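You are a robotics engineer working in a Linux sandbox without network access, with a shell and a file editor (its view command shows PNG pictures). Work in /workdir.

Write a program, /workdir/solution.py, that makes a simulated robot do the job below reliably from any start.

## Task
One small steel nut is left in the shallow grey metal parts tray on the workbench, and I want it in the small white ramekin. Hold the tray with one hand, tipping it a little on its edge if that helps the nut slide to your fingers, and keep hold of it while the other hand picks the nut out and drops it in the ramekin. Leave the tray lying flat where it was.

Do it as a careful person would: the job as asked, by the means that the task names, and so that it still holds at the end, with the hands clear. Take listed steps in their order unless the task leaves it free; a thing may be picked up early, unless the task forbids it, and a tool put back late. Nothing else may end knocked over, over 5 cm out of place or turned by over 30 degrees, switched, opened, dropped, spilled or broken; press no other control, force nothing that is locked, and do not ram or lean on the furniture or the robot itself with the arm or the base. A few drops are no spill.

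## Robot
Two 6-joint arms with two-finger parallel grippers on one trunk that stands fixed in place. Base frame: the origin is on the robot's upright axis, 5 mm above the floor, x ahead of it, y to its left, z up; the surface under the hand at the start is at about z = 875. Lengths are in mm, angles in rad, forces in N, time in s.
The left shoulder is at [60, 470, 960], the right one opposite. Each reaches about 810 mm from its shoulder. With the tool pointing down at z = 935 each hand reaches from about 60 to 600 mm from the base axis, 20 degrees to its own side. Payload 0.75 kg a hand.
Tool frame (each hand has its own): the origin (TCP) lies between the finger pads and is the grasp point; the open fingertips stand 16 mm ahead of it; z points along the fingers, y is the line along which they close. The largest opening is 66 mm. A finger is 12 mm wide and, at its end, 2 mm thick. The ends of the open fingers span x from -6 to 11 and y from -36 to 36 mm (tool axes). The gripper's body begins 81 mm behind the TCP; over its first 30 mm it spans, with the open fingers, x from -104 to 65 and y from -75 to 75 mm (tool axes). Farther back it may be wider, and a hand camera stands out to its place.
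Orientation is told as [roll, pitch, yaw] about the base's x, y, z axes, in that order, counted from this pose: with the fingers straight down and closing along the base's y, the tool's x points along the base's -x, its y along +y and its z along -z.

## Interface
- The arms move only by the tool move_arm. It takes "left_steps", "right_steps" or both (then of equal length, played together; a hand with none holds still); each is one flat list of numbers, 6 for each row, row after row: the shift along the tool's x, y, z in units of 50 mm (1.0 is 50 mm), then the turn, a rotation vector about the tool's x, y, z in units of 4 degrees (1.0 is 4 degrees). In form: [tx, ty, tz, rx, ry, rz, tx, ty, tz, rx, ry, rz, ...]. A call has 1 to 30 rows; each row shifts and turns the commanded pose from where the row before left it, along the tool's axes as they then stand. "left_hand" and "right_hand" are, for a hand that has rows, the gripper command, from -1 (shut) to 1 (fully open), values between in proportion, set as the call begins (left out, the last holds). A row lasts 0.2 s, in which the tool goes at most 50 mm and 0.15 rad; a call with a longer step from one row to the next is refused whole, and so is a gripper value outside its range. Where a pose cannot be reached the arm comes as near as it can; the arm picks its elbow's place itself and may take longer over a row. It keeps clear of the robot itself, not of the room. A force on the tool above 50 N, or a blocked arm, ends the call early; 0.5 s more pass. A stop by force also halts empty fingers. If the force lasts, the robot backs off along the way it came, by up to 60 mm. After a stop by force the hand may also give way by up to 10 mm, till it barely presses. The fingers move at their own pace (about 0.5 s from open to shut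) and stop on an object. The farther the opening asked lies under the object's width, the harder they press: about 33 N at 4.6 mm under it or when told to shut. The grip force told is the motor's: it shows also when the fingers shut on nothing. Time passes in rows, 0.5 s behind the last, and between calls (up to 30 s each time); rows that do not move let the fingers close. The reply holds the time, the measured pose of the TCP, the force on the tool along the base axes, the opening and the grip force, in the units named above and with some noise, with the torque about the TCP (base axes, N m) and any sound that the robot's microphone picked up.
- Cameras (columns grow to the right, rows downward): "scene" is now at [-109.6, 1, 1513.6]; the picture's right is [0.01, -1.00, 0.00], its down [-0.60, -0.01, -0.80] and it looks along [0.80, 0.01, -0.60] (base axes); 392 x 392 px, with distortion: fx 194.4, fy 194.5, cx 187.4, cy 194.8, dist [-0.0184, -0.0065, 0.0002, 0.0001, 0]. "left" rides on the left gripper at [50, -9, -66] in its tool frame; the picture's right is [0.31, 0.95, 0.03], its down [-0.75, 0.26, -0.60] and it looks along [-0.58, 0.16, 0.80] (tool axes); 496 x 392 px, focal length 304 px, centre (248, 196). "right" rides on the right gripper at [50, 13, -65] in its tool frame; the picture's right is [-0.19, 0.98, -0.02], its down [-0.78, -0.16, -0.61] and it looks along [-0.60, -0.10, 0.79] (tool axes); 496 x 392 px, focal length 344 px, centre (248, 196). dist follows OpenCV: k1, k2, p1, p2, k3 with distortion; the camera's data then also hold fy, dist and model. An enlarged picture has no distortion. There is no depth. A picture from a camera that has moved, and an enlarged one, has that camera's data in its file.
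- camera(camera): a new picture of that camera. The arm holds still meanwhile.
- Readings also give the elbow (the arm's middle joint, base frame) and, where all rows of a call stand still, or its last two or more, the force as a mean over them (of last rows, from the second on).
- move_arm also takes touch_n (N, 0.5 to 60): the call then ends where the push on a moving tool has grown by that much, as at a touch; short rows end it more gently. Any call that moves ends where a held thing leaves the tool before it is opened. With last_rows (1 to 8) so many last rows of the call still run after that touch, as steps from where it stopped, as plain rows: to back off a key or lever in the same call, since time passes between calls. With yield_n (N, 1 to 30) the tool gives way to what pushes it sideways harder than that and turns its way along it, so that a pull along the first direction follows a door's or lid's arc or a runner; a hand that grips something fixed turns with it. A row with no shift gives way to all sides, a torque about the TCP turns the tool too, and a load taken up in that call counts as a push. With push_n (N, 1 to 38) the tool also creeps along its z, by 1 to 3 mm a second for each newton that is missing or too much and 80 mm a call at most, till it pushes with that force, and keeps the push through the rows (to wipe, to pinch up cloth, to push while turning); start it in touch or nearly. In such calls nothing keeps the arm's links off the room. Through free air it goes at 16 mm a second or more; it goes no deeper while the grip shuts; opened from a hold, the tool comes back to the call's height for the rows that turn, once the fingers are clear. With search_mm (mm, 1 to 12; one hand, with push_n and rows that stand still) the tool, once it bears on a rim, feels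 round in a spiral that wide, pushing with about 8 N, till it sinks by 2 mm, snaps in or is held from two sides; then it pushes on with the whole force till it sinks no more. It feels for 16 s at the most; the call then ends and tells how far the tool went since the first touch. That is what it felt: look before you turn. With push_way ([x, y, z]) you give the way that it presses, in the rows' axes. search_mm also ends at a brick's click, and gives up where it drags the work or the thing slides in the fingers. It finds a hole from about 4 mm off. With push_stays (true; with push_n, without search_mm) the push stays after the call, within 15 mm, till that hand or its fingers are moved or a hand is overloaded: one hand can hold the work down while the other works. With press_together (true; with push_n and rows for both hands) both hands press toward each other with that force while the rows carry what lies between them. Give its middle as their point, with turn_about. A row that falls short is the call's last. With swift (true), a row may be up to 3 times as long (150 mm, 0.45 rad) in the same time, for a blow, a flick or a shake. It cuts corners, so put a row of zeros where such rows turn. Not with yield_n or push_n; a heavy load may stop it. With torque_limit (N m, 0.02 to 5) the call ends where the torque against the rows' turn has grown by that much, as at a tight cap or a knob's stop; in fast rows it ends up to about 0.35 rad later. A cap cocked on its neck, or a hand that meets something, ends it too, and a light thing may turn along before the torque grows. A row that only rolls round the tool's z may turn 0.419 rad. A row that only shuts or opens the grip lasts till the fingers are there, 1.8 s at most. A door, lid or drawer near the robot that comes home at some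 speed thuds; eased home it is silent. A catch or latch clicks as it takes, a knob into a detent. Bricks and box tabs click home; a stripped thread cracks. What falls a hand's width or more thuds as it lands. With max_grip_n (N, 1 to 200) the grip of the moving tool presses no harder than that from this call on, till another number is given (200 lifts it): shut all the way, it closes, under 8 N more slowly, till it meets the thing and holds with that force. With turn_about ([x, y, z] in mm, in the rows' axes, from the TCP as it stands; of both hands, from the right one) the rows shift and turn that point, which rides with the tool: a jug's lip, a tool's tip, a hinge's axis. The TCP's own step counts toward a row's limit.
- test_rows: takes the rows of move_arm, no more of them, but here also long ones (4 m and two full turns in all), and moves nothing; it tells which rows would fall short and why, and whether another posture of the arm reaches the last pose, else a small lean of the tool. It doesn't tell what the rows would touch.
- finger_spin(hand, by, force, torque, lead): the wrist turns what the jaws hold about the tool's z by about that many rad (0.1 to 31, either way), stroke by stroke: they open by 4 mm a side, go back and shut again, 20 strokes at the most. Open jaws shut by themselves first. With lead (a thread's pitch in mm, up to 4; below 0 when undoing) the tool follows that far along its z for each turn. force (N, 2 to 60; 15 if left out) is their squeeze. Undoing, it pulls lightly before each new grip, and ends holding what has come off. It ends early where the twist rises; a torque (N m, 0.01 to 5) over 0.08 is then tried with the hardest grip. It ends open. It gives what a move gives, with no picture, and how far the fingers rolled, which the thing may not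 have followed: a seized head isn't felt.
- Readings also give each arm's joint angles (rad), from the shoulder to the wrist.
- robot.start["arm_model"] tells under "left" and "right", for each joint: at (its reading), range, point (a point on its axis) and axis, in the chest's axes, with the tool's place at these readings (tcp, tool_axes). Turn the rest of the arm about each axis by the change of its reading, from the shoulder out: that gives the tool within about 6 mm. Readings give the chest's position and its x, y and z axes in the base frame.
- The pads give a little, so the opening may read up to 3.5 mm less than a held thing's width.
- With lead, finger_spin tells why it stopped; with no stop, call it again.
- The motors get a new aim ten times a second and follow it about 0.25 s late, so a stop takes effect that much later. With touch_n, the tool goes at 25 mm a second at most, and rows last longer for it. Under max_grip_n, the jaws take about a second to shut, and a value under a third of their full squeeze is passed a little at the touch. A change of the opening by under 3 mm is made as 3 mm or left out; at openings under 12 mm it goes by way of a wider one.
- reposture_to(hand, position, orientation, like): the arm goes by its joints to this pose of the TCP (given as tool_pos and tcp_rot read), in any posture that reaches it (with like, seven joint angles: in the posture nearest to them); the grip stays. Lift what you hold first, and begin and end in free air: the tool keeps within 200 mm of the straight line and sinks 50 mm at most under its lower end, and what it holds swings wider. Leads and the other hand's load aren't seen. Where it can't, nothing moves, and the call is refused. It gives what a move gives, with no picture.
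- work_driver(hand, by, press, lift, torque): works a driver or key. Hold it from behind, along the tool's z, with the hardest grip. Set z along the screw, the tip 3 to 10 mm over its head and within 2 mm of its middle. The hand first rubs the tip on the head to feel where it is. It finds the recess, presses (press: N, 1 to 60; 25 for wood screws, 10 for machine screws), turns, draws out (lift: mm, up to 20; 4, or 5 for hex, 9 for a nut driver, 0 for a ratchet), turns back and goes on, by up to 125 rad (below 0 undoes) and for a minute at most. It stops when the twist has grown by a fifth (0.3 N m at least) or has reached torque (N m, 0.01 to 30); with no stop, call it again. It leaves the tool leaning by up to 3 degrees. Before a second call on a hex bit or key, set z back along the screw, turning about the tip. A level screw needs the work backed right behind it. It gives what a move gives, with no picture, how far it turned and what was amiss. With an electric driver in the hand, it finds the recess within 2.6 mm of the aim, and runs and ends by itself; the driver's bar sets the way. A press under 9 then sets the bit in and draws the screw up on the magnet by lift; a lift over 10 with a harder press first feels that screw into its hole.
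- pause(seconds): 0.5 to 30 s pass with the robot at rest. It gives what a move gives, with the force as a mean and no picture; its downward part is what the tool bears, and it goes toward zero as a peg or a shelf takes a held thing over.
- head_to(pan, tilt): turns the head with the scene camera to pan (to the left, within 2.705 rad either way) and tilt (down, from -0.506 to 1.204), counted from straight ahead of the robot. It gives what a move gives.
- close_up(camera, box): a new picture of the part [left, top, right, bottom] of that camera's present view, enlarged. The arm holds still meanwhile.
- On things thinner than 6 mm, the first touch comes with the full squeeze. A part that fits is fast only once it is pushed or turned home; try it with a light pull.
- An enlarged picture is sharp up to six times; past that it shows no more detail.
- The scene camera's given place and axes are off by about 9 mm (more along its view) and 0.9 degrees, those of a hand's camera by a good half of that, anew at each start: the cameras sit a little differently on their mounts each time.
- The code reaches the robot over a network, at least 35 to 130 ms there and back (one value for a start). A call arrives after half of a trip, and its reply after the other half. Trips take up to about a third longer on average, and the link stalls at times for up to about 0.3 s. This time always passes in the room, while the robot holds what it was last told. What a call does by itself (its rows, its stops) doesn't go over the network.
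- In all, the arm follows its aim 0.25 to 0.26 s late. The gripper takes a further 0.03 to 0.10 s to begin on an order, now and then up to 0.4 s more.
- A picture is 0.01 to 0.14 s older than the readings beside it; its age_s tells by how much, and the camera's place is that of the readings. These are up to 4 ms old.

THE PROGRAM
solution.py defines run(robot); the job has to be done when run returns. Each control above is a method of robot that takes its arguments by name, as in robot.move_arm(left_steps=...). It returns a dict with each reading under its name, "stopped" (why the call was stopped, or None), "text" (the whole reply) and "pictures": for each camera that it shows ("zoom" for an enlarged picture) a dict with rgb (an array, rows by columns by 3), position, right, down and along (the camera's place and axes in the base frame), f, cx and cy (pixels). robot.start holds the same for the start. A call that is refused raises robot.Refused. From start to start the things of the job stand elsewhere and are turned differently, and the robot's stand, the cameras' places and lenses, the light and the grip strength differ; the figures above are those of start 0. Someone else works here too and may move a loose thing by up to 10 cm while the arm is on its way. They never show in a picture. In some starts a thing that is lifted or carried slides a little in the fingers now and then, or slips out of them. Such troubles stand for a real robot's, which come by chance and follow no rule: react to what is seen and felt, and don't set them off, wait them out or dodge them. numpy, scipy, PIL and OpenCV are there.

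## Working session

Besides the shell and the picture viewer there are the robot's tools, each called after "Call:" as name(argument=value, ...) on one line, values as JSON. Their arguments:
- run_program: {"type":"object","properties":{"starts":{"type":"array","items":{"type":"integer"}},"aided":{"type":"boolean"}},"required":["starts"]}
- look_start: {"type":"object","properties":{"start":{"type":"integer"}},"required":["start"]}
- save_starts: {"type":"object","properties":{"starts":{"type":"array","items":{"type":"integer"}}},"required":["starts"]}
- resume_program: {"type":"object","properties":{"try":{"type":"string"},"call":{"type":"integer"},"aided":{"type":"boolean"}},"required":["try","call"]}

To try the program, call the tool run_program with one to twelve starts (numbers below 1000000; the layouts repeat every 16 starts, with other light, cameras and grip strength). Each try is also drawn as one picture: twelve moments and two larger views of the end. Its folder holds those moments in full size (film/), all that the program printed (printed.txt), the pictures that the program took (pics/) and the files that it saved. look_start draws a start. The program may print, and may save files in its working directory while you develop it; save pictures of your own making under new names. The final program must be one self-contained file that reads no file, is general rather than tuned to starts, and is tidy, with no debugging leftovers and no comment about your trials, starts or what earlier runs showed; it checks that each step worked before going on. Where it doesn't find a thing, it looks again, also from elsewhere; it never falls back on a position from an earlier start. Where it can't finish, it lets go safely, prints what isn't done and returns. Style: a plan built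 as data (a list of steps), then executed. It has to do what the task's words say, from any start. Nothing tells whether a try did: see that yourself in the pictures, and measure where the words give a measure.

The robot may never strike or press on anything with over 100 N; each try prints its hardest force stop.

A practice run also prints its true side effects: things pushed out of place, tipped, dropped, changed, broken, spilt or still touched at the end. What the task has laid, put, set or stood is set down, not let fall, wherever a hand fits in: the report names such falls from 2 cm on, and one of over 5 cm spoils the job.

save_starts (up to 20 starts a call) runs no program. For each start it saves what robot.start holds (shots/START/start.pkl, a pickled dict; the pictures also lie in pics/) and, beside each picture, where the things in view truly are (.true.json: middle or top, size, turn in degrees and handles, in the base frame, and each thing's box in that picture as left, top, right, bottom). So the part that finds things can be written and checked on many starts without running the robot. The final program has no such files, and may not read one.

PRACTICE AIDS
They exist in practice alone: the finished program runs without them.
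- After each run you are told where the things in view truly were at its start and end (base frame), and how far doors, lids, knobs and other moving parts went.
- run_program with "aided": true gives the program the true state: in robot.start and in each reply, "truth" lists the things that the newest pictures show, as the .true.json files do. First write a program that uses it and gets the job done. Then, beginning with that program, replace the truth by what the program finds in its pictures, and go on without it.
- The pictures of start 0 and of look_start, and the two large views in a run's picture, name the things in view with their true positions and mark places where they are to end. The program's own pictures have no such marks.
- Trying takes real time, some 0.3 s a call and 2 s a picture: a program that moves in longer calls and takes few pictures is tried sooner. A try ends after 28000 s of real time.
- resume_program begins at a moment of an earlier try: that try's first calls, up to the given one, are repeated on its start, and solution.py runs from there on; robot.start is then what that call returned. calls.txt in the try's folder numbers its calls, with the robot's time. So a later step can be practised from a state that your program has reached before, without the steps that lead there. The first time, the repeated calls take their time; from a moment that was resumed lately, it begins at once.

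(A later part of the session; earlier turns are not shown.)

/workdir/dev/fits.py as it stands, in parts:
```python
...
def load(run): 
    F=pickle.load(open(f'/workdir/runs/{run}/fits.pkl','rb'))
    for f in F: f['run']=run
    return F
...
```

```bash
cd /workdir; sed -n 760,1062p dev/main.py; cat dev/wrap.py dev/hook_drop.py
```

```text
        zero = np.zeros((len(along), 3))
        slide = np.c_[slide_x, slide_y, zero[:, 0]]
        if wall is None:
            grip = Pose(holder.tip.place + zero, holder.tip.axes + zero[:, None])
        else:
            a, b = scene.tray.outer(tray_ring(TRAY_WALL / 2, GRIP_HEIGHT))[wall:wall + 2]
            way = unit(b - a) * np.sign((b - a) @ (a - SHOULDERS[holder.name]))
            grip = Pose((a + b) / 2 + np.outer(along, way) * (norm(b - a) / 2 - 32), aimed(heading_of(way), grip_lean))
        if picker is None:
            return Stance(grip, zero, grip, grip)
        nut = scene.nut + slide * (outside_tray(scene.tray, scene.nut) < 0)
        mouth, shoulder = scene.ramekin.place + RAMEKIN_HEIGHT * UP, SHOULDERS[picker.name]
        drop = Pose(mouth, aimed(heading_of(mouth - shoulder) + drop_turn, drop_lean)).backed(-DROP_DEPTH)
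        return Stance(grip, slide, Pose(nut, aimed(heading_of(nut - shoulder) + pick_turn, pick_lean)), drop)

    def risks(p):
        stance = stances(p)
        roll = heading_of(-stance.pick.axes[..., 0]) - heading_of(-stance.drop.axes[..., 0])
        risk = holding_risk(scene, holder, stance) + lack(150 - np.maximum(abs(roll), abs(p[4] - p[6])), 0)
        return risk + (picking_risk(scene, holder, picker, stance) if picker else 0)

    def costs(p):
        leans, turns = p[[1, 5, 7]] - 20, p[[4, 6]]
        return risks(p) + 0.5 * np.hypot(p[2], p[3]) + 0.04 * (leans ** 2).sum(0) + 0.004 * (turns ** 2).sum(0)

    bounds = [(-1, 0.2), (5, 42), (-230, 120), (-200, 200), (-150, 150), (-20, 33), (-100, 100), (0, 38)]
    found = differential_evolution(costs, bounds, popsize=14, maxiter=150, tol=0.02, atol=1, seed=0, polish=False,
                                   vectorized=True, updating="deferred")
    grip, slide, pick, drop = stances(found.x[:, None])
    grip, pick, drop = (Pose(tip.place[0], tip.axes[0]) for tip in (grip, pick, drop))
    return found.fun, risks(found.x[:, None])[0], Stance(grip, slide[0], pick, drop)


# ---------------------------------------------------------------- the job

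class Step(NamedTuple):
    what: str
    action: Callable
    arguments: tuple = ()


class Job:
    def __init__(self, robot):
        readings = dict(robot.start)
        self.hands = [Hand(robot, readings, name) for name in ("right", "left")]
        self.scene = Scene(robot, self.hands)
        self.holder = self.home = self.picked_at = None
        self.nut_is_in = False

    def other(self, hand):
        return self.hands[1 - self.hands.index(hand)]

    def look(self, hand):
        return hand.look(self.other(hand))

    def tray_is_at(self, goal, distance, angle):
        tray = self.scene.tray
        return norm(goal.place - tray.place) < distance and norm(turn_of(goal.axes @ tray.axes.T)) < angle

    def tray_is_home(self):
        return self.home is None or self.tray_is_at(self.home, 9, 4)

    def check_hold(self):
        if not self.holder.holds(WALL_WIDTHS):
            raise Setback("the hand has no hold of the tray")

    def check_nut(self, hand):
        if not hand.holds(NUT_WIDTHS):
            raise Setback("the nut is not in the fingers")

    # Looking

    def survey(self):
        self.scene.survey(self.holder is not None)

    def face_tray(self, hand, heading):
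        """Looks at the whole tray with a hand, which thereby learns its own pose."""
        tray = self.scene.tray
        hand.shift, hand.twist = self.other(hand).shift.copy(), np.eye(3)
        hand.go(hand.viewpoint(tray.outer([0, 0, TRAY_HEIGHT / 2]), heading), 20, 40, FULL_OPENING)
        fit = fit_model(self.look(hand), tray_model, tray, (13, 13, 10), (3, 3, 3.5), pivot=hand.tip.place,
                        blurs=(6, 4, 2, 1), crowd=240)
        if fit.score < 0.42 or norm(tray.inner(hand.read_tip.place) - fit.pose.inner(hand.tip.place)) > 48:
            raise Setback("the tray is not where it was seen")
        hand.settle(tray, fit.pose.shifted(SAG * UP))

    def nut_searches(self):
        """Searches for the nut with the scene camera, then from the side with each free hand."""
        areas = self.scene.nut_areas()
        for places, half in areas:
            yield find_nut(self.scene.zoom(places.mean(0), half), places, 1)
        for hand in self.hands:
            if hand is not self.holder:
                heading = -90 * np.sign(SHOULDERS[hand.name][1])
                self.face_tray(hand, heading)
                views = [self.look(hand)]
                hand.go(hand.viewpoint(self.scene.ramekin.outer([0, 0, RAMEKIN_HEIGHT]), heading), 20, 40)
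                views.append(self.look(hand))
                hand.park()
                yield best_of(find_nut(view, places, 1) for view in views for places, _ in areas)

    def locate_nut(self):
        if self.nut_is_in:
            return
        for fit in self.nut_searches():
            if fit.score > 0.4:
                self.scene.nut, self.nut_is_in = fit.pose.place, self.scene.in_ramekin(fit.pose.place)
                return
        raise Impasse("the nut is not to be seen")

    def sight_nut(self, hand):
        scene = self.scene
        fit = find_nut(self.look(hand), scene.resting(scene.nut + grid(22, 22, 1.0)), 2)
        if fit.score < 0.33:
            raise Setback("the nut is not where it was seen")
        scene.nut = fit.pose.place

    def check_things(self):
        scene, ramekin = self.scene, self.scene.ramekin
        self.survey()
        if norm(scene.ramekin.place - ramekin.place) > 12:
            raise Setback("the ramekin has moved")
        fit = next(self.nut_searches())
        if fit.score > 0.4 and norm(fit.pose.place - scene.nut) > 7:
            raise Setback("the nut has moved")

    def check_tray(self):
        self.survey()
        if not self.tray_is_home():
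            raise Setback("it lies somewhere else")

    # Acting

    def hold_tray(self, hand, grip):
        tray = self.scene.tray
        self.face_tray(hand, heading_of(-grip.axes[:, 0]))
        hand.go(grip.backed(90), 20, 30, WALL_OPENING)
        hand.go(grip.backed(40), 8)
        self.scene.follow_tray()
        if not self.tray_is_at(tray, 7, 4):
            raise Setback("it has been moved")
        hand.go(grip, 6, 12)
        self.holder = hand
        hand.grip(0)
        self.check_hold()
        self.home = self.home or tray

    def slide_tray(self, goal, distance, angle):
        """Slides the held tray flat along the bench until the scene camera sees it at a goal."""
        scene, hand = self.scene, self.holder
        for _ in range(7):
            scene.follow_tray()
            if self.tray_is_at(goal, distance, angle):
                return
            tray, tip = scene.tray, hand.tip
            hand.drive(Pose(goal.outer(tray.inner(tip.place)), goal.axes @ tray.axes.T @ tip.axes), 10)
            scene.move_tray(tray.shifted(level(hand.tip.place - tip.place)))
            self.check_hold()
        raise Setback("the tray does not slide to its place")

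    def pick_nut(self, hand, axes):
        def at_nut():
            return Pose(self.scene.nut + 5 * abs(axes[2, 0]) * UP, axes)

        self.face_tray(hand, heading_of(-axes[:, 0]))
        if stretch(hand.name, hand.as_read(at_nut())) > FULL_REACH - 3:
            raise Setback("it is out of reach")
        for _ in range(3):
            for back, within, pace in ((80, 20, 30), (45, 9, 15), (20, 7, 15)):
                hand.go(at_nut().backed(back), within, pace, NUT_OPENING)
                self.sight_nut(hand)
            hand.touch_down(at_nut())
            self.sight_nut(hand)
            miss = (hand.tip.place - at_nut().place) @ yawed(heading_of(axes[:, 1]))
            if (abs(miss[:2]) < [7, 3.5]).all():
                break
            hand.draw_back(50, 20)
        else:
            raise Setback("the fingers do not get round it")
        self.check_hold()
        hand.grip(0)
        self.picked_at = hand.tip
        self.check_nut(hand)
        hand.draw_back(LIFT, 9)
        self.check_nut(hand)

    def drop_nut(self, hand, drop):
        scene = self.scene
        for back, shift in ((62, 14), (40, 3)):
            hand.go(drop.backed(back), 14, 20)
            self.check_nut(hand)
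            fit = fit_model(self.look(hand), ramekin_model, scene.ramekin, (shift, shift, 2), blurs=(8, 4, 2, 1))
            if fit.score < 0.3 or norm(fit.pose.place - scene.ramekin.place) > 36:
                raise Setback("the ramekin is not where it was seen")
            hand.settle(scene.ramekin, fit.pose)
        hand.go(drop, 6, 10)
        self.check_hold()
        hand.grip(hand.width + 7)
        hand.draw_back(LIFT, 15)
        fit = find_nut(self.look(hand), scene.nut_areas()[1][0], 2)
        self.nut_is_in = fit.score > 0.33 and scene.in_ramekin(fit.pose.place)
        if not self.nut_is_in:
            raise Setback("the nut does not show in the ramekin")
        scene.nut = fit.pose.place

    def withdraw(self, hand):
        """Takes a hand out of the way; a nut that it still has is first laid back where it came from."""
        if self.picked_at and hand.holds(NUT_WIDTHS):
            self.rise(hand, LIFT)
            for back in (LIFT, 25, 5):
                hand.go(self.picked_at.backed(back), 14)
            hand.grip(NUT_OPENING)
        self.rise(hand, SAFE_HEIGHT)
        hand.park()

    def rise(self, hand, height):
        """Draws the fingers out of a vessel along themselves, then goes straight up."""
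        bench = self.scene.bench or WORK_AREA[2]
        lacking = bench + LIFT - hand.tip.place[2]
        if lacking > 15:
            hand.draw_back(lacking / -hand.tip.axes[2, 2], 20)
        lacking = bench + height - hand.tip.place[2]
        if lacking > 20:
            hand.go(hand.tip.shifted(lacking * UP), 25, 30)

    def let_go(self):
        hand, self.holder = self.holder, None
        hand.drive(hand.tip.shifted(6 * UP), 6, NUT_OPENING)
        hand.grip(NUT_OPENING)
        self.withdraw(hand)

    # Planning

    def looking_plan(self):
        plan = [Step("clear the view", self.withdraw, (hand,)) for hand in self.hands if hand is not self.holder]
        if self.holder and not self.holder.holds(WALL_WIDTHS):
            plan += [Step("let go of the tray", self.let_go)]
        return plan + [Step("find the tray and the ramekin", self.survey), Step("find the nut", self.locate_nut)]

    def working_plan(self):
        plan = []
        if not self.nut_is_in or not (self.holder or self.tray_is_home()):
            holder, stance = self.best_stance()
            picker = self.other(holder)
            if not self.holder:
                plan += [Step("take hold of the tray", self.hold_tray, (holder, stance.grip))]
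            if not self.nut_is_in:
                plan += [Step("bring the nut within reach", self.slide_tray, (self.scene.tray.shifted(stance.slide), 8, 4)),
                         Step("find the things as planned", self.check_things),
                         Step("pick the nut up", self.pick_nut, (picker, stance.pick.axes)),
                         Step("drop the nut in the ramekin", self.drop_nut, (picker, stance.drop)),
                         Step("take the picking hand away", self.withdraw, (picker,))]
        if plan or self.holder:
            plan += [Step("put the tray where it was", self.slide_tray, (self.home or self.scene.tray, 4, 2)),
                     Step("let go of the tray", self.let_go)]
        return plan + [Step("see that the tray lies where it was", self.check_tray)]

    def leaving_plan(self):
        plan = [Step("take the hand away", self.withdraw, (hand,)) for hand in self.hands if hand is not self.holder]
        if self.holder and self.holder.holds(WALL_WIDTHS):
            plan += [Step("put the tray where it was", self.slide_tray, (self.home, 4, 2))]
        return plan + [Step("let go of the tray", self.let_go)] * bool(self.holder)

    def best_stance(self):
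        grips = [(self.holder, None)] if self.holder else [(hand, wall) for hand in self.hands for wall in range(4)]
        options = [(*choose_stance(self.scene, hand, None if self.nut_is_in else self.other(hand), wall), hand)
                   for hand, wall in grips]
        _, risk, stance, holder = min(options, key=lambda option: option[0])
        if risk > 400:
            raise Impasse("the hands have no safe way to the things")
        return holder, stance


def execute(plan):
    for step in plan:
        try:
            step.action(*step.arguments)
        except Setback as setback:
            raise type(setback)(f"could not {step.what}: {setback}") from setback


def execute_what_works(plan):
    for step in plan:
        try:
            execute([step])
        except Setback as setback:
            print(f"Setback: {setback}.")


def run(robot):
    job = Job(robot)
    for attempt in range(1, ATTEMPTS + 1):
        try:
            execute(job.looking_plan())
            execute(job.working_plan())
        except Setback as setback:
            print(f"Setback: {setback}.")
            if isinstance(setback, Impasse) or attempt % ATTEMPTS_PER_HOLD == 0:
                execute_what_works(job.leaving_plan())
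        else:
            print("Done: the nut is in the ramekin and the tray lies where it was.")
            return
    print("Not done:", "the tray may not lie where it was." if job.nut_is_in else "the nut is not in the ramekin.")


import pickle as _pk, sys as _sys, copy as _copy
np.set_printoptions(suppress=True, precision=1, linewidth=220)
_L = None; _FITS = []; _N = [0]
def _P(*a): print(*a, file=_L, flush=True)
_vi = View.__init__
def _vinit(s, p): _vi(s, p); s.rgb = np.array(p["rgb"]); s.n = _N[0]
View.__init__ = _vinit
_fm = fit_model
def fit_model(view, model, guess, *a, **k):
    f = _fm(view, model, guess, *a, **k); name = getattr(model, '__name__', 'nut_model')
    _FITS.append(dict(n=view.n, name=name, rgb=view.rgb, camera=tuple(view.camera), f=view.f, centre=view.centre, open=np.packbits(view.open > .5, 1),
                      guess=tuple(guess), pose=tuple(f.pose), lie=getattr(model, 'args', [None])[0], score=f.score, a=a, k=k))
    if name != "nut_model": _P(f"    #{view.n} fit {name} {f.score:.2f}", f.pose.place - guess.place, turn_of(f.pose.axes @ guess.axes.T))
    return f
_fn = find_nut
def find_nut(view, *a):
    k = len(_FITS); f = _fn(view, *a)
    _P(f"    #{view.n} nut", *[f"{l} {max([x['score'] for x in _FITS[k:] if x['lie'] == l], default=0):.2f}" for l in ("hole", "back", "side")], f.pose and f.pose.place); return f
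_dr = Hand.drive
def _drive(s, t, *a, **k):
    try: _dr(s, t, *a, **k)
    finally: _P(f"    #{_N[0]} {s.name} to", t.place, "err", s.tip.place - t.place, "F", np.round(s.readings[s.name + "_force"]), "w", s.width, "d", round(stretch(s.name, s.read_tip)))
Hand.drive = _drive
_se = Hand.settle
def _settle(s, *a):
    _se(s, *a); _P("        shift", s.shift, "twist", turn_of(s.twist))
Hand.settle = _settle
_bs = Job.best_stance
def _best(s):
    h, st = _bs(s); S = s.scene
    d = lambda t: f"{heading_of(-t.axes[:,0]):.0f}/{np.degrees(np.arcsin(-t.axes[2,0])):.0f}"
    _P("  STANCE", h.name, S.tray.inner(st.grip.place), d(st.grip), "slide", st.slide, "pick", d(st.pick), "drop", d(st.drop), "tray", S.tray.place, "ram", S.ramekin.place); return h, st
Job.best_stance = _best
_ex = execute
def execute(plan):
    for st in plan:
        _P("STEP", st.what)
        try: _ex([st])
        except Setback as e: _P("SETBACK", e); raise
class _Proxy:
    def __init__(s, r): s._r = r; s.start = r.start; s.Refused = r.Refused
    def __getattr__(s, n):
        def call(**k):
            _N[0] += 1; r = getattr(s._r, n)(**k)
            extra = [l for l in r["text"].splitlines() if any(w in l for w in ("reach", "sound", "heard", "stopped", "thud"))]
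            if extra: _P("    !!", extra)
            return r
        return call
_run = run
def run(robot):
    global _L
    _L = open("log.txt", "w")
    try: _run(_Proxy(robot))
    finally: _pk.dump(_FITS, open("fits.pkl", "wb"))

_dn = Job.drop_nut; _first = [1]
def _drop(s, hand, drop):
    if _first.pop() if _first else 0:
        rng = np.random.default_rng(int(abs(s.home.place[0]) * 1000)); k = rng.integers(3, 15)
        hand.drive(hand.tip.way_to(drop.backed(62), 20)[k], 20); _P("PROBE lets go at", s.scene.tray.inner(hand.tip.place), hand.tip.place); hand.grip(32)
        raise Setback("probe")
    _dn(s, hand, drop)
Job.drop_nut = _drop
```

```bash
cd /workdir; diff dev/main_v12.py dev/main.py; cat dev/ed.py; cat dev/t19.py dev/t20.py
```

```text
6a7
> from functools import partial
204,207c205,210
< def nut_model(eye, length=1.5):
<     """A hexagon nut on its face; its hole is darker than its top."""
<     top, foot = circle(NUT_RADIUS, NUT_HEIGHT, 6), circle(NUT_RADIUS, 0, 6)
<     hole, lower = strokes(circle(NUT_HOLE, NUT_HEIGHT, 6), length), strokes(foot, length)
---
> def nut_model(lie, eye, length=1.5):
>     """A hexagon nut that lies with its dark "hole" up, its plain "back" up, or on a "side"."""
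>     rest = Pose(np.zeros(3), np.eye(3))
>     if lie == "side":
>         rest = Pose(np.array([0, NUT_HEIGHT / 2, NUT_RADIUS * np.cos(np.pi / 6)]), turn([90, 0, 0]))
>     eye, top, foot = rest.inner(eye), circle(NUT_RADIUS, NUT_HEIGHT, 6), circle(NUT_RADIUS, 0, 6)
209,210c212,217
<     uprights = [strokes([top[k], foot[k]], length) for k in range(6) if near[k] or near[k - 1]]
<     return {"edges": np.concatenate([strokes(top, length), hole, lower[facing(lower, eye)]] + uprights), "light": hole}
---
>     lines = ([top[k:k + 2] for k in range(6) if near[k] or eye[2] > NUT_HEIGHT]
>              + [foot[k:k + 2] for k in range(6) if near[k] or eye[2] < 0]
>              + [[top[k], foot[k]] for k in range(6) if near[k] or near[k - 1]])
>     edges = np.concatenate([strokes(rest.outer(line), length) for line in lines])
>     hole = strokes(circle(NUT_HOLE, NUT_HEIGHT, 6), length)
>     return {"edges": np.concatenate([edges, hole]), "light": hole} if lie == "hole" else {"edges": edges}
420,422c427,432
<     guesses = scan(view, nut_model, 3, places, yawed([0, 20, 40]), blur, 8, 4.5)
<     return best_of(fit_model(view, nut_model, guess, (1.5, 1.5, 0), (0, 0, 15), 0.06, blurs=(blur, 0.55 * blur), crowd=12)
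<                    for guess in guesses)
---
>     fits = []
>     for lie, symmetry in (("hole", 60), ("back", 60), ("side", 180)):
>         model = partial(nut_model, lie)
>         for guess in scan(view, model, 3, places, yawed(np.arange(0, symmetry, 15)), blur, 6, 4.5):
>             fits.append(fit_model(view, model, guess, (1.5, 1.5, 0), (0, 0, 12), 0.06, None, (blur, 0.55 * blur), 12))
>     return best_of(fits)
725,726c735,736
<     sight_line = TIP + [[4, 0, -3], picker.lens.place]
<     lines = [sight_line] + [finger_outline(side, NUT_OPENING, 36) for side in (-1, 1)]
---
>     sight_line = TIP + [[2, 0, -3], 0.35 * (picker.lens.place - 80 * UP)]
>     lines = [sight_line] + [finger_outline(side, 25, 36) for side in (-1, 1)]
732c742
<         risk += 5 * lack(np.maximum(side * (outside + TRAY_WALL / 2) - TRAY_WALL / 2, height - rim).min(1), 4)
---
>         risk += 5 * lack(np.maximum(side * (outside + TRAY_WALL / 2) - TRAY_WALL / 2, height - rim).min(1), 3)
775c785
<     bounds = [(-1, 0.2), (5, 42), (-230, 120), (-200, 200), (-130, 130), (-10, 30), (-100, 100), (0, 38)]
---
>     bounds = [(-1, 0.2), (5, 42), (-230, 120), (-200, 200), (-150, 150), (-20, 33), (-100, 100), (0, 38)]
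import re
s=open('/workdir/dev/main.py').read()
def rep(a,b,n=1):
    global s
    assert s.count(a)>=1,a
    s=s.replace(a,b,n)
def between(a,b,new):
    global s
    i=s.index(a); j=s.index(b,i) if b else len(s); s=s[:i]+new+s[j:]
from fits import *
import time
R=[]; fm=main.fit_model
def rec(v,m,*a,**k):
    f=fm(v,m,*a,**k); R.append((m.args[0],f)); return f
main.fit_model=rec
for s,f,tray,ram,p in pickle.load(open('lost2.pkl','rb'))[int(sys.argv[1])*21:][:21]:
    S=Scene(None,[]); S.tray,S.ramekin,S.bench=tray,ram,tray.place[2]; R.clear(); t=time.time(); v=view(f)
    for pl,_ in S.nut_areas(): (S.find_nut if hasattr(S,'find_nut') else main.find_nut)(v,pl,1)
    def best(true): 
        c=[(x.score,l,x.pose.place) for l,x in R if (norm(level(x.pose.place-p))<16)==true]; c=max(c,key=lambda a:a[0],default=(0,'-',p)); return f"{c[0]:.2f} {c[1]}"+('' if true else f" t{outside_tray(tray,c[2]):.0f} r{outside_ramekin(ram,c[2]):.0f}")
    print(s,'S' if f['camera'][0][2]>1400 else 'H',best(True),'| false',best(False),f"{time.time()-t:.0f}s")
from fits import *
import time
R=[]; fm=main.fit_model
def rec(v,m,*a,**k):
    f=fm(v,m,*a,**k); R.append((m.args[0],f)); return f
main.fit_model=rec
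D=pickle.load(open('lost2.pkl','rb')); A=[];B=[];C=[]
for i in (3,10,17,18,23,29,32,39):
    s,f,tray,ram,p=D[i]
    S=Scene(None,[]); S.tray,S.ramekin,S.bench=tray,ram,tray.place[2]; R.clear(); t=time.time(); v=view(f)
    for pl,_ in S.nut_areas(): main.find_nut(v,pl,1)
    for true,L in ((True,A),(False,B)):
        sc,l,x=max([(x.score,l,x) for l,x in R if (norm(level(x.pose.place-p))<16)==true],key=lambda a:a[0])
        q=v.project(x.pose.place).round(); im=cv2.resize(cv2.getRectSubPix(f['rgb'],(49,49),tuple(q)),(196,196),interpolation=cv2.INTER_CUBIC)
        for e in v.project(x.pose.outer(nut_model(l,x.pose.inner(v.camera.place))['edges'].mean(1))): cv2.circle(im,((e-q+24.5)*4).astype(int).tolist(),1,(0,255,0),-1)
        cv2.putText(im,f"{s} {l} {sc:.2f}",(3,190),0,.6,(0,255,255),2); L.append(im)
        if true:
            z=(norm(v.layer('edges',0))*255).astype(np.uint8); C.append(np.dstack([cv2.resize(cv2.getRectSubPix(z,(49,49),tuple(q)),(196,196),interpolation=cv2.INTER_CUBIC)]*3))
sheet(A+C+B,8,sc=1)
```

```bash
cd /workdir; cp dev/main_v12.py solution.py; cat dev/fits.py; cat dev/t18.py; ls runs/012_start403 runs/012_start403/pics | head -40
```

```text
import sys,pickle,main
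from main import *; from data import sheet
np.set_printoptions(suppress=True,precision=1,linewidth=200)
def load(run): 
    F=pickle.load(open(f'/workdir/runs/{run}/fits.pkl','rb'))
    for f in F: f['run']=run
    return F
def view(f):
    A=f['camera'][1]; v=View(dict(rgb=f['rgb'],position=f['camera'][0],right=A[:,0],down=A[:,1],along=A[:,2],f=f['f'],cx=f['centre'][0]+.5,cy=f['centre'][1]+.5))
    v.open=np.unpackbits(f['open'],1)[:,:f['rgb'].shape[1]].astype(np.float32); return v
def over(f,pose=None,score=None,extra=None):
    v=view(f); im=((f['rgb']/255.)**0.6*255).astype(np.uint8); im[v.open<.5]//=2; m=partial(nut_model,f.get('lie','hole')) if f['name']=='nut_model' else getattr(main,f['name'])
    for p,col in((extra or Pose(*f['guess']),(255,60,60)),(pose or Pose(*f['pose']),(0,255,0))):
        for e in v.project(p.outer(joined(m(p.inner(v.camera.place)))[0]).mean(1)):
            if abs(e).max()<2000: cv2.circle(im,(e*16).astype(int).tolist(),18,col,-1,cv2.LINE_AA,4)
    cv2.putText(im,f"{f['run'][4:]} #{f['n']} {score or f['score']:.2f}",(5,380),0,0.7,(0,255,255),2); return im
if __name__=='__main__':
    ims=[]
    for a in sys.argv[2:]:
        run,ns=a.split(':'); F=load(run)
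        for n in ns.split(','):
            c=[f for f in F if f['n']==int(n.rstrip('n')) and f['name']!='<lambda>' and (f['name']=='nut_model')==n.endswith('n')]; ims.append(over(max(c,key=lambda f:f['score'])))
    sheet(ims,min(len(ims),4 if float(sys.argv[1])<1 else 3),sc=float(sys.argv[1]))
from fits import *
import time
N,keep=pickle.load(open('lost.pkl','rb')); D=[]
for s,p in N.items():
    F=load(f'012_start{s}'); seen=set()
    for f in keep[s]:
        S=Scene(None,[])
        S.tray=Pose(*[g for g in F if g['name']=='tray_model' and g['camera'][0][2]>1400 and g['n']<=f['n']][-1]['pose']); S.bench=S.tray.place[2]
        S.ramekin=Pose(*[g for g in F if g['name']=='ramekin_model' and g['camera'][0][2]>1400 and g['n']<=f['n']][-1]['pose'])
        T={400:(573,-64),401:(532,27),403:(546,-97),404:(612,-161),412:(560,-45),415:(594,-123)}[s]
        D.append((s,f,S.tray,S.ramekin,np.array(p)+level(S.tray.place-[*T,0])))
pickle.dump(D,open('lost2.pkl','wb'))
runs/012_start403:
calls.txt
film
film.png
fits.pkl
log.txt
pics
printed.txt
solution.py

runs/012_start403/pics:
000_left.json
000_left.png
000_right.json
000_right.png
000_scene.json
000_scene.png
005_scene.json
005_scene.png
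006_zoom.json
006_zoom.png
007_zoom.json
007_zoom.png
008_zoom.json
008_zoom.png
009_zoom.json
009_zoom.png
012_right.json
012_right.png
017_zoom.json
017_zoom.png
021_zoom.json
021_zoom.png
024_zoom.json
024_zoom.png
026_zoom.json
026_zoom.png
027_zoom.json
027_zoom.png
028_zoom.json
```

Call:
run_program(starts=[500,501])

```text
start 500: the program ran to its end; ended at 89 s after 70 calls; force stops 0; side effects: none; picture: runs/013_start500/film.png
truly, at the start (base frame, mm): bolt tray middle [613.0, -165.0, 890.0], turned -96.0 degrees; steel nut middle [616.0, -135.0, 882.0], turned -96.0 degrees; ramekin middle [517.0, 50.0, 896.0], turned 38.0 degrees; tin of beeswax middle [445.0, -300.0, 885.0], turned -41.0 degrees; empty ginger beer can middle [521.0, 198.0, 932.0], turned -92.0 degrees; boot brush middle [426.0, -405.0, 895.0], turned -100.0 degrees; empty lemonade can middle [491.0, 323.0, 932.0], turned -63.0 degrees; rubber boot middle [411.0, -609.0, 1061.0], turned -115.0 degrees
truly, at the end (base frame, mm): bolt tray middle [613.0, -164.0, 890.0], turned -96.0 degrees; steel nut middle [520.0, 47.0, 883.0], turned -99.0 degrees; ramekin middle [517.0, 50.0, 896.0], turned 38.0 degrees
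truly, parts that move: can crusher ram slides from 0 (shut) to 122 (open) mm: -0 at the start, -0 to -0 on the way, -0 at the end; can crusher lever turns from 0 (shut) to 115 (open) degrees: -0 at the start, -0 to -0 on the way, -0 at the end
Done: the nut is in the ramekin and the tray lies where it was.

start 501: the program ran to its end; ended at 79 s after 62 calls; force stops 0; side effects: none; picture: runs/013_start501/film.png
truly, at the start (base frame, mm): bolt tray middle [489.0, 9.0, 891.0], turned -90.0 degrees; steel nut middle [489.0, 39.0, 883.0], turned -90.0 degrees; ramekin middle [418.0, 208.0, 897.0], turned -168.0 degrees; tin of beeswax middle [330.0, -112.0, 886.0], turned -52.0 degrees; empty ginger beer can middle [340.0, 343.0, 934.0], turned -124.0 degrees; boot brush middle [342.0, -242.0, 896.0], turned -59.0 degrees; empty lemonade can middle [261.0, 451.0, 934.0], turned -132.0 degrees; can crusher ram middle [496.0, 510.0, 1054.0], slid to -0.0 (shut 0.0, open 122.0); can crusher lever middle [542.0, 475.0, 1239.0], turned to -0.0 degrees (shut 0.0, open 115.0); rubber boot middle [366.0, -479.0, 1062.0], turned -63.0 degrees; empty tonic can middle [356.0, 558.0, 934.0], turned -65.0 degrees
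truly, at the end (base frame, mm): bolt tray middle [488.0, 10.0, 891.0], turned -90.0 degrees; steel nut middle [426.0, 205.0, 884.0], turned -64.0 degrees; ramekin middle [418.0, 208.0, 897.0], turned -168.0 degrees; can crusher lever middle [542.0, 475.0, 1239.0], turned to -0.0 degrees (shut 0.0, open 115.0); rubber boot middle [368.0, -477.0, 1062.0], turned -66.0 degrees
truly, parts that move: can crusher ram slides from 0 (shut) to 122 (open) mm: -0 at the start, -0 to -0 on the way, -0 at the end; can crusher lever turns from 0 (shut) to 115 (open) degrees: -0 at the start, -0 to -0 on the way, -0 at the end
Done: the nut is in the ramekin and the tray lies where it was.
```

View /workdir/runs/013_start501/film.png

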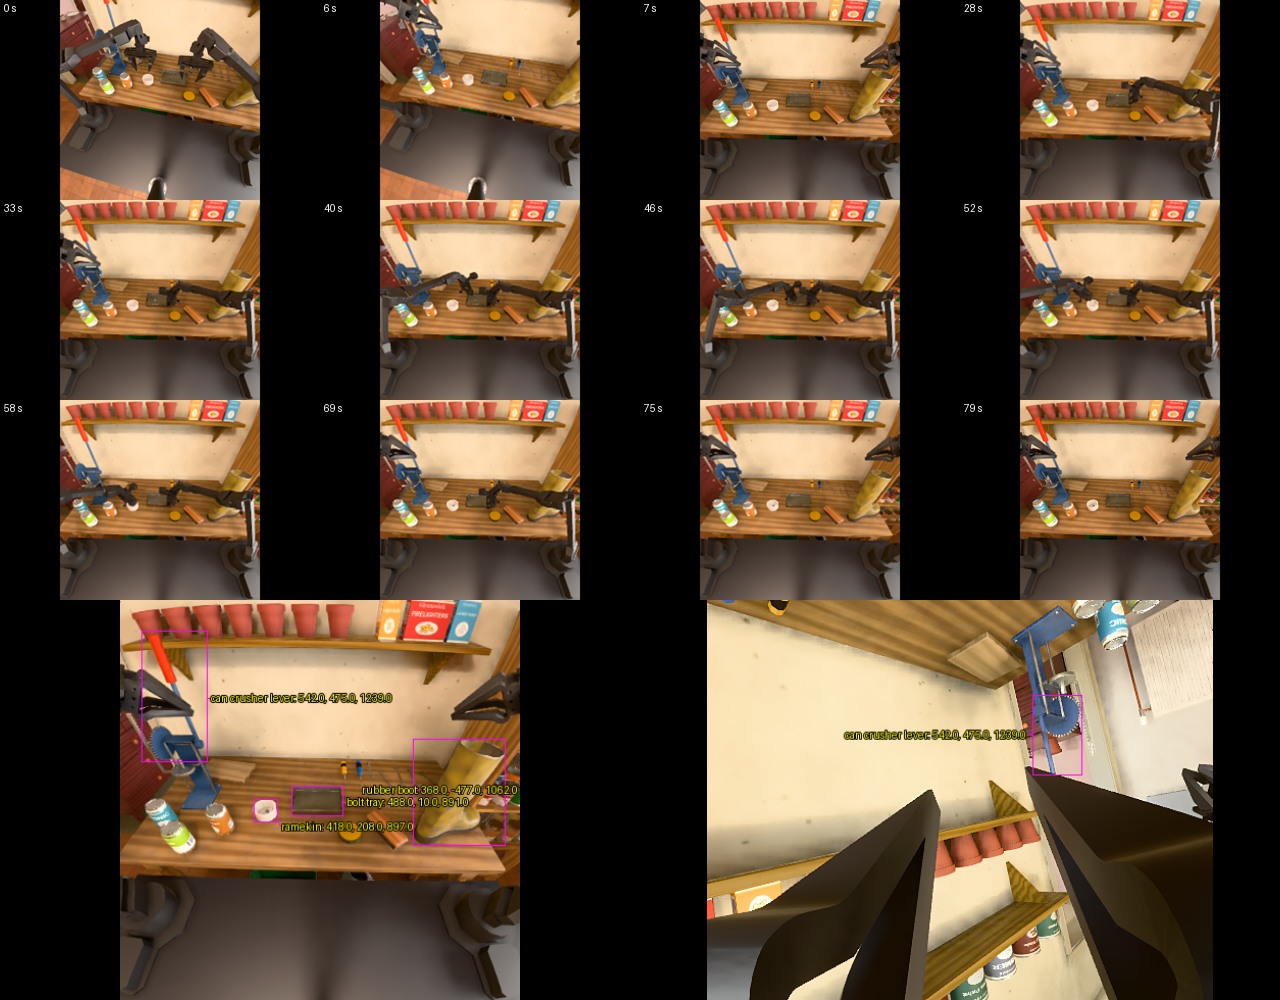

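```bash
cd /workdir; cut -c1-220 runs/013_start501/calls.txt | head -70; ls runs/013_start501/film
```

```text
1 3.0 s move_arm
2 5.9 s move_arm
3 7.1 s head_to
4 7.2 s camera
5 7.4 s close_up
6 10.3 s close_up
7 11.3 s close_up
8 11.7 s close_up
9 22.5 s move_arm
10 22.6 s camera
11 25.4 s move_arm
12 26.6 s move_arm
13 27.4 s move_arm
14 27.6 s close_up
15 29.5 s move_arm
16 30.7 s move_arm
17 31.8 s move_arm
18 31.9 s close_up
19 32.5 s close_up
20 32.6 s close_up
21 33.6 s close_up
22 34.0 s close_up
23 37.0 s move_arm
24 37.1 s camera
25 39.8 s move_arm
26 39.9 s camera
27 41.5 s move_arm
28 41.6 s camera
29 42.9 s move_arm
30 43.0 s camera
31 44.5 s move_arm
32 44.6 s camera
33 46.1 s move_arm
34 47.1 s move_arm
35 48.0 s move_arm
36 49.2 s move_arm
37 50.0 s move_arm
38 52.5 s move_arm
39 52.6 s camera
40 53.8 s move_arm
41 53.9 s camera
42 55.9 s move_arm
43 57.1 s move_arm
44 57.9 s move_arm
45 59.1 s move_arm
46 59.2 s camera
47 60.5 s move_arm
48 63.1 s move_arm
49 63.3 s close_up
50 64.7 s move_arm
51 64.8 s close_up
52 66.1 s move_arm
53 66.3 s close_up
54 68.1 s move_arm
55 69.1 s move_arm
56 70.0 s move_arm
57 71.2 s move_arm
58 72.4 s move_arm
59 75.0 s move_arm
60 75.2 s close_up
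61 78.1 s close_up
62 79.1 s close_up
00_0s.png
01_6s.png
02_7s.png
03_28s.png
04_33s.png
05_40s.png
06_46s.png
07_52s.png
08_58s.png
09_69s.png
10_75s.png
11_79s.png
```

```bash
cd /workdir; ls runs/013_start501/pics | grep png | tr '\n' ' '; python -c "
import cv2,numpy as np,json
P='runs/013_start501/pics/'
ims=[cv2.imread(P+n+'_zoom.png') for n in ('005','019','060')]
for n in ('005','019','060'): print({k:v for k,v in json.load(open(P+n+'_zoom.json')).items() if k in('f','cx','cy')})
d=[np.clip(cv2.absdiff(ims[0],i).astype(int)*4,0,255).astype(np.uint8) for i in ims[1:]]
cv2.imwrite('m.png',np.hstack([ims[1]]+d))
"; grep -h "rubber boot" -c runs/*/printed.txt | head -3
```

```text
000_left.png 000_right.png 000_scene.png 005_scene.png 006_zoom.png 007_zoom.png 008_zoom.png 009_zoom.png 012_right.png 016_zoom.png 021_zoom.png 022_zoom.png 023_zoom.png 025_zoom.png 026_zoom.png 028_left.png 031_left.png 033_left.png 035_left.png 037_left.png 046_left.png 048_left.png 054_left.png 058_zoom.png 060_zoom.png 062_zoom.png 071_zoom.png 072_zoom.png 073_zoom.png 0
0
0[ WARN:0@0.014] global loadsave.cpp:275 findDecoder imread_('runs/013_start501/pics/005_zoom.png'): can't open/read file: check file path/integrity
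[ WARN:0@0.014] global loadsave.cpp:275 findDecoder imread_('runs/013_start501/pics/019_zoom.png'): can't open/read file: check file path/integrity
Traceback (most recent call last):
  File "<string>", line 5, in <module>
    for n in ('005','019','060'): print({k:v for k,v in json.load(open(P+n+'_zoom.json')).items() if k in('f','cx','cy')})
                                                                  ~~~~^^^^^^^^^^^^^^^^^^
FileNotFoundError: [Errno 2] No such file or directory: 'runs/013_start501/pics/005_zoom.json'
```

View /workdir/m.png

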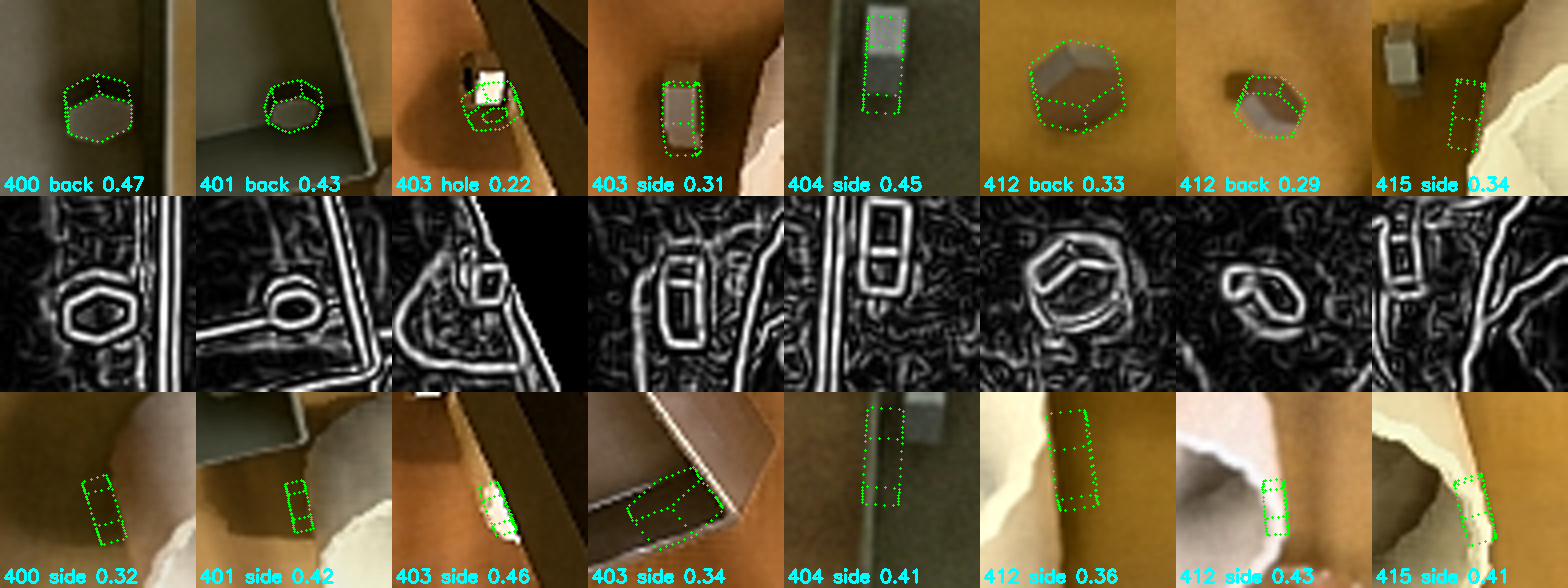

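```bash
cd /workdir; python -c "
import cv2,numpy as np,json
P='runs/013_start501/pics/'
ims=[cv2.imread(P+n+'_zoom.png') for n in ('006','022','071')]
d=[np.clip(cv2.absdiff(ims[0],i).astype(int)*4,0,255).astype(np.uint8) for i in ims[1:]]
cv2.imwrite('m2.png',np.hstack([ims[1]]+d))
"
```

```text
(no output)
```

View /workdir/m2.png

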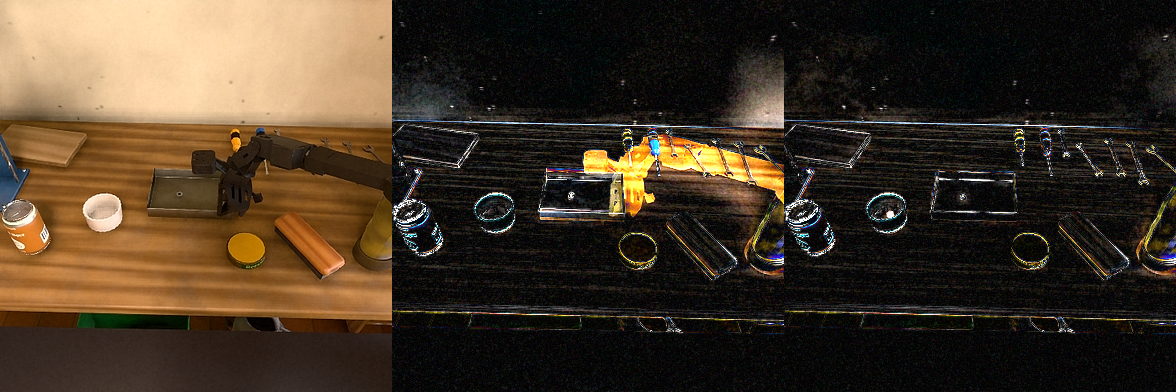

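```bash
cd /workdir; python -c "
import cv2,numpy as np,glob
F=sorted(glob.glob('runs/013_start501/film/*.png'))
ims=[cv2.imread(f) for f in F]; print(ims[0].shape)
ref=ims[-1]
c=lambda i: cv2.resize(i[120:260,270:392],None,fx=1.3,fy=1.3,interpolation=cv2.INTER_CUBIC)
cv2.imwrite('m2.png',np.vstack([np.hstack([c(i) for i in ims[2:]]),np.hstack([c(np.clip(cv2.absdiff(ref,i).astype(int)*4,0,255).astype(np.uint8)) for i in ims[2:]])]))
"; for s in 5 21; do python -c "
import json,glob
for f in glob.glob('/workdir/shots/$s/pics/*scene.true.json'):
    for t in (lambda d: d if isinstance(d,list) else d.get('things',d))(json.load(open(f))):
        if 'boot' in str(t) and 'rubber' in str(t): print(t)
"; done
```

```text
(400, 640, 3)
{'name': 'rubber boot', 'centre': [366.0, -479.0, 1062.0], 'size': [297.0, 115.0, 372.0], 'yaw': -63.0, 'tilt': 0, 'foot_top_z': [876.0, 1248.0], 'box': [314, 123, 396, 240]}
{'name': 'rubber boot', 'centre': [366.0, -479.0, 1062.0], 'size': [297.0, 115.0, 372.0], 'yaw': -63.0, 'tilt': 0, 'foot_top_z': [876.0, 1248.0], 'box': [283, 135, 368, 237]}
```

View /workdir/m2.png

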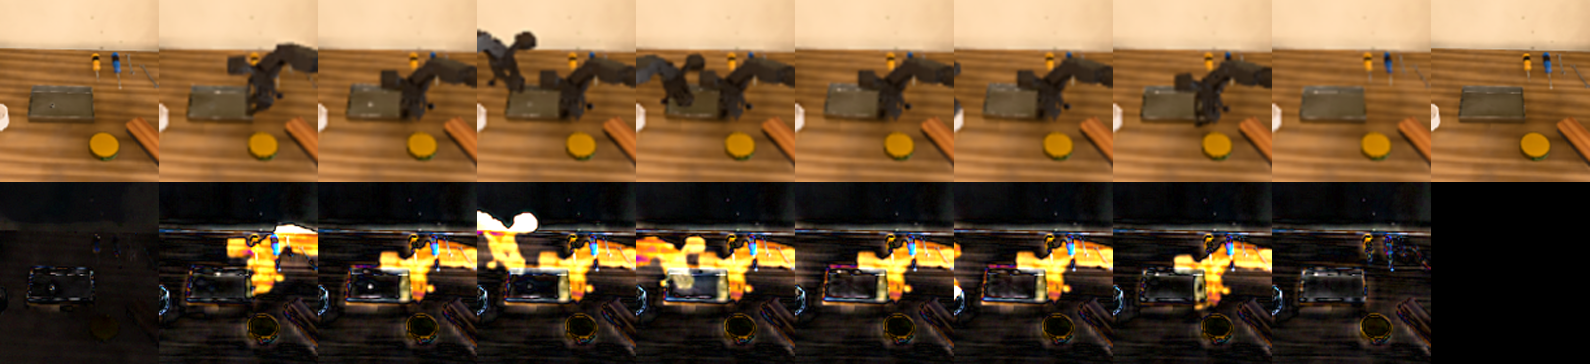

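```bash
cd /workdir; python -c "
import cv2,numpy as np,glob
F=sorted(glob.glob('runs/013_start501/film/*.png'))
ims=[cv2.imread(f) for f in F]
c=lambda i: cv2.resize(i[120:260,390:520],None,fx=2,fy=2,interpolation=cv2.INTER_CUBIC)
D=lambda a,b:c(np.clip(cv2.absdiff(ims[a],ims[b]).astype(int)*4,0,255).astype(np.uint8))
cv2.imwrite('m2.png',np.vstack([np.hstack([c(ims[i]) for i in (2,3,4,9,11)]),np.hstack([D(2,11),D(3,10),D(4,10),D(8,10),D(9,10)])]))
"; grep -n "STANCE\|right to" runs/011_start309/log.txt | cut -c1-170
```

```text
4:    #1 right to [ 237.8 -216.1 1340. ] err [-0.9 -2.4 -0.3] F [1. 5. 9.] w 66.0 d 524
19:  STANCE right [-21.2 -98.   13. ] -0/17 slide [0.5 0.2 0. ] pick -63/22 drop -37/19 tray [501.6  -2.9 869.6] ram [429.1 196.3 869.6]
21:    #9 right to [ 378.   -15.9 1017.5] err [1.4 1.7 4.6] F [-16. -26. -13.] w 66.0 d 596
25:    #11 right to [ 453.5 -100.6  968.7] err [ -1.    2.2 -17. ] F [16. 21.  4.] w 42.0 d 551
26:    #12 right to [ 468.1 -100.7  920.8] err [ 0.9  0.5 15.9] F [6. 9. 6.] w 42.0 d 544
27:    #13 right to [ 468.1 -100.7  920.8] err [ 1.1 -0.7  3.3] F [-4. -5.  1.] w 42.0 d 542
29:    #15 right to [ 479.8 -100.7  882.6] err [-1.1 -0.4  0.1] F [-2. -2.  4.] w 42.0 d 538
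72:    #49 right to [ 480.5 -101.6  888.3] err [-1.  -1.4 -6. ] F [ -9. -12.  -3.] w 31.5 d 539
73:    #51 right to [ 479.4 -103.1  904.3] err [ -1.1  -1.1 -11. ] F [-7. -9. -6.] w 31.5 d 544
74:    #52 right to [ 463.2 -102.5  935.6] err [ 0.9 -0.9 -6.6] F [ 1.  0. -7.] w 31.5 d 546
75:    #53 right to [ 464.1 -103.4 1009.6] err [-0.9  0.   3.9] F [ -6.  -8. -10.] w 31.5 d 578
76:    #54 right to [ 237.8 -216.1 1340. ] err [-6.3 -7.   3.5] F [  1.   0. -11.] w 31.5 d 523
```

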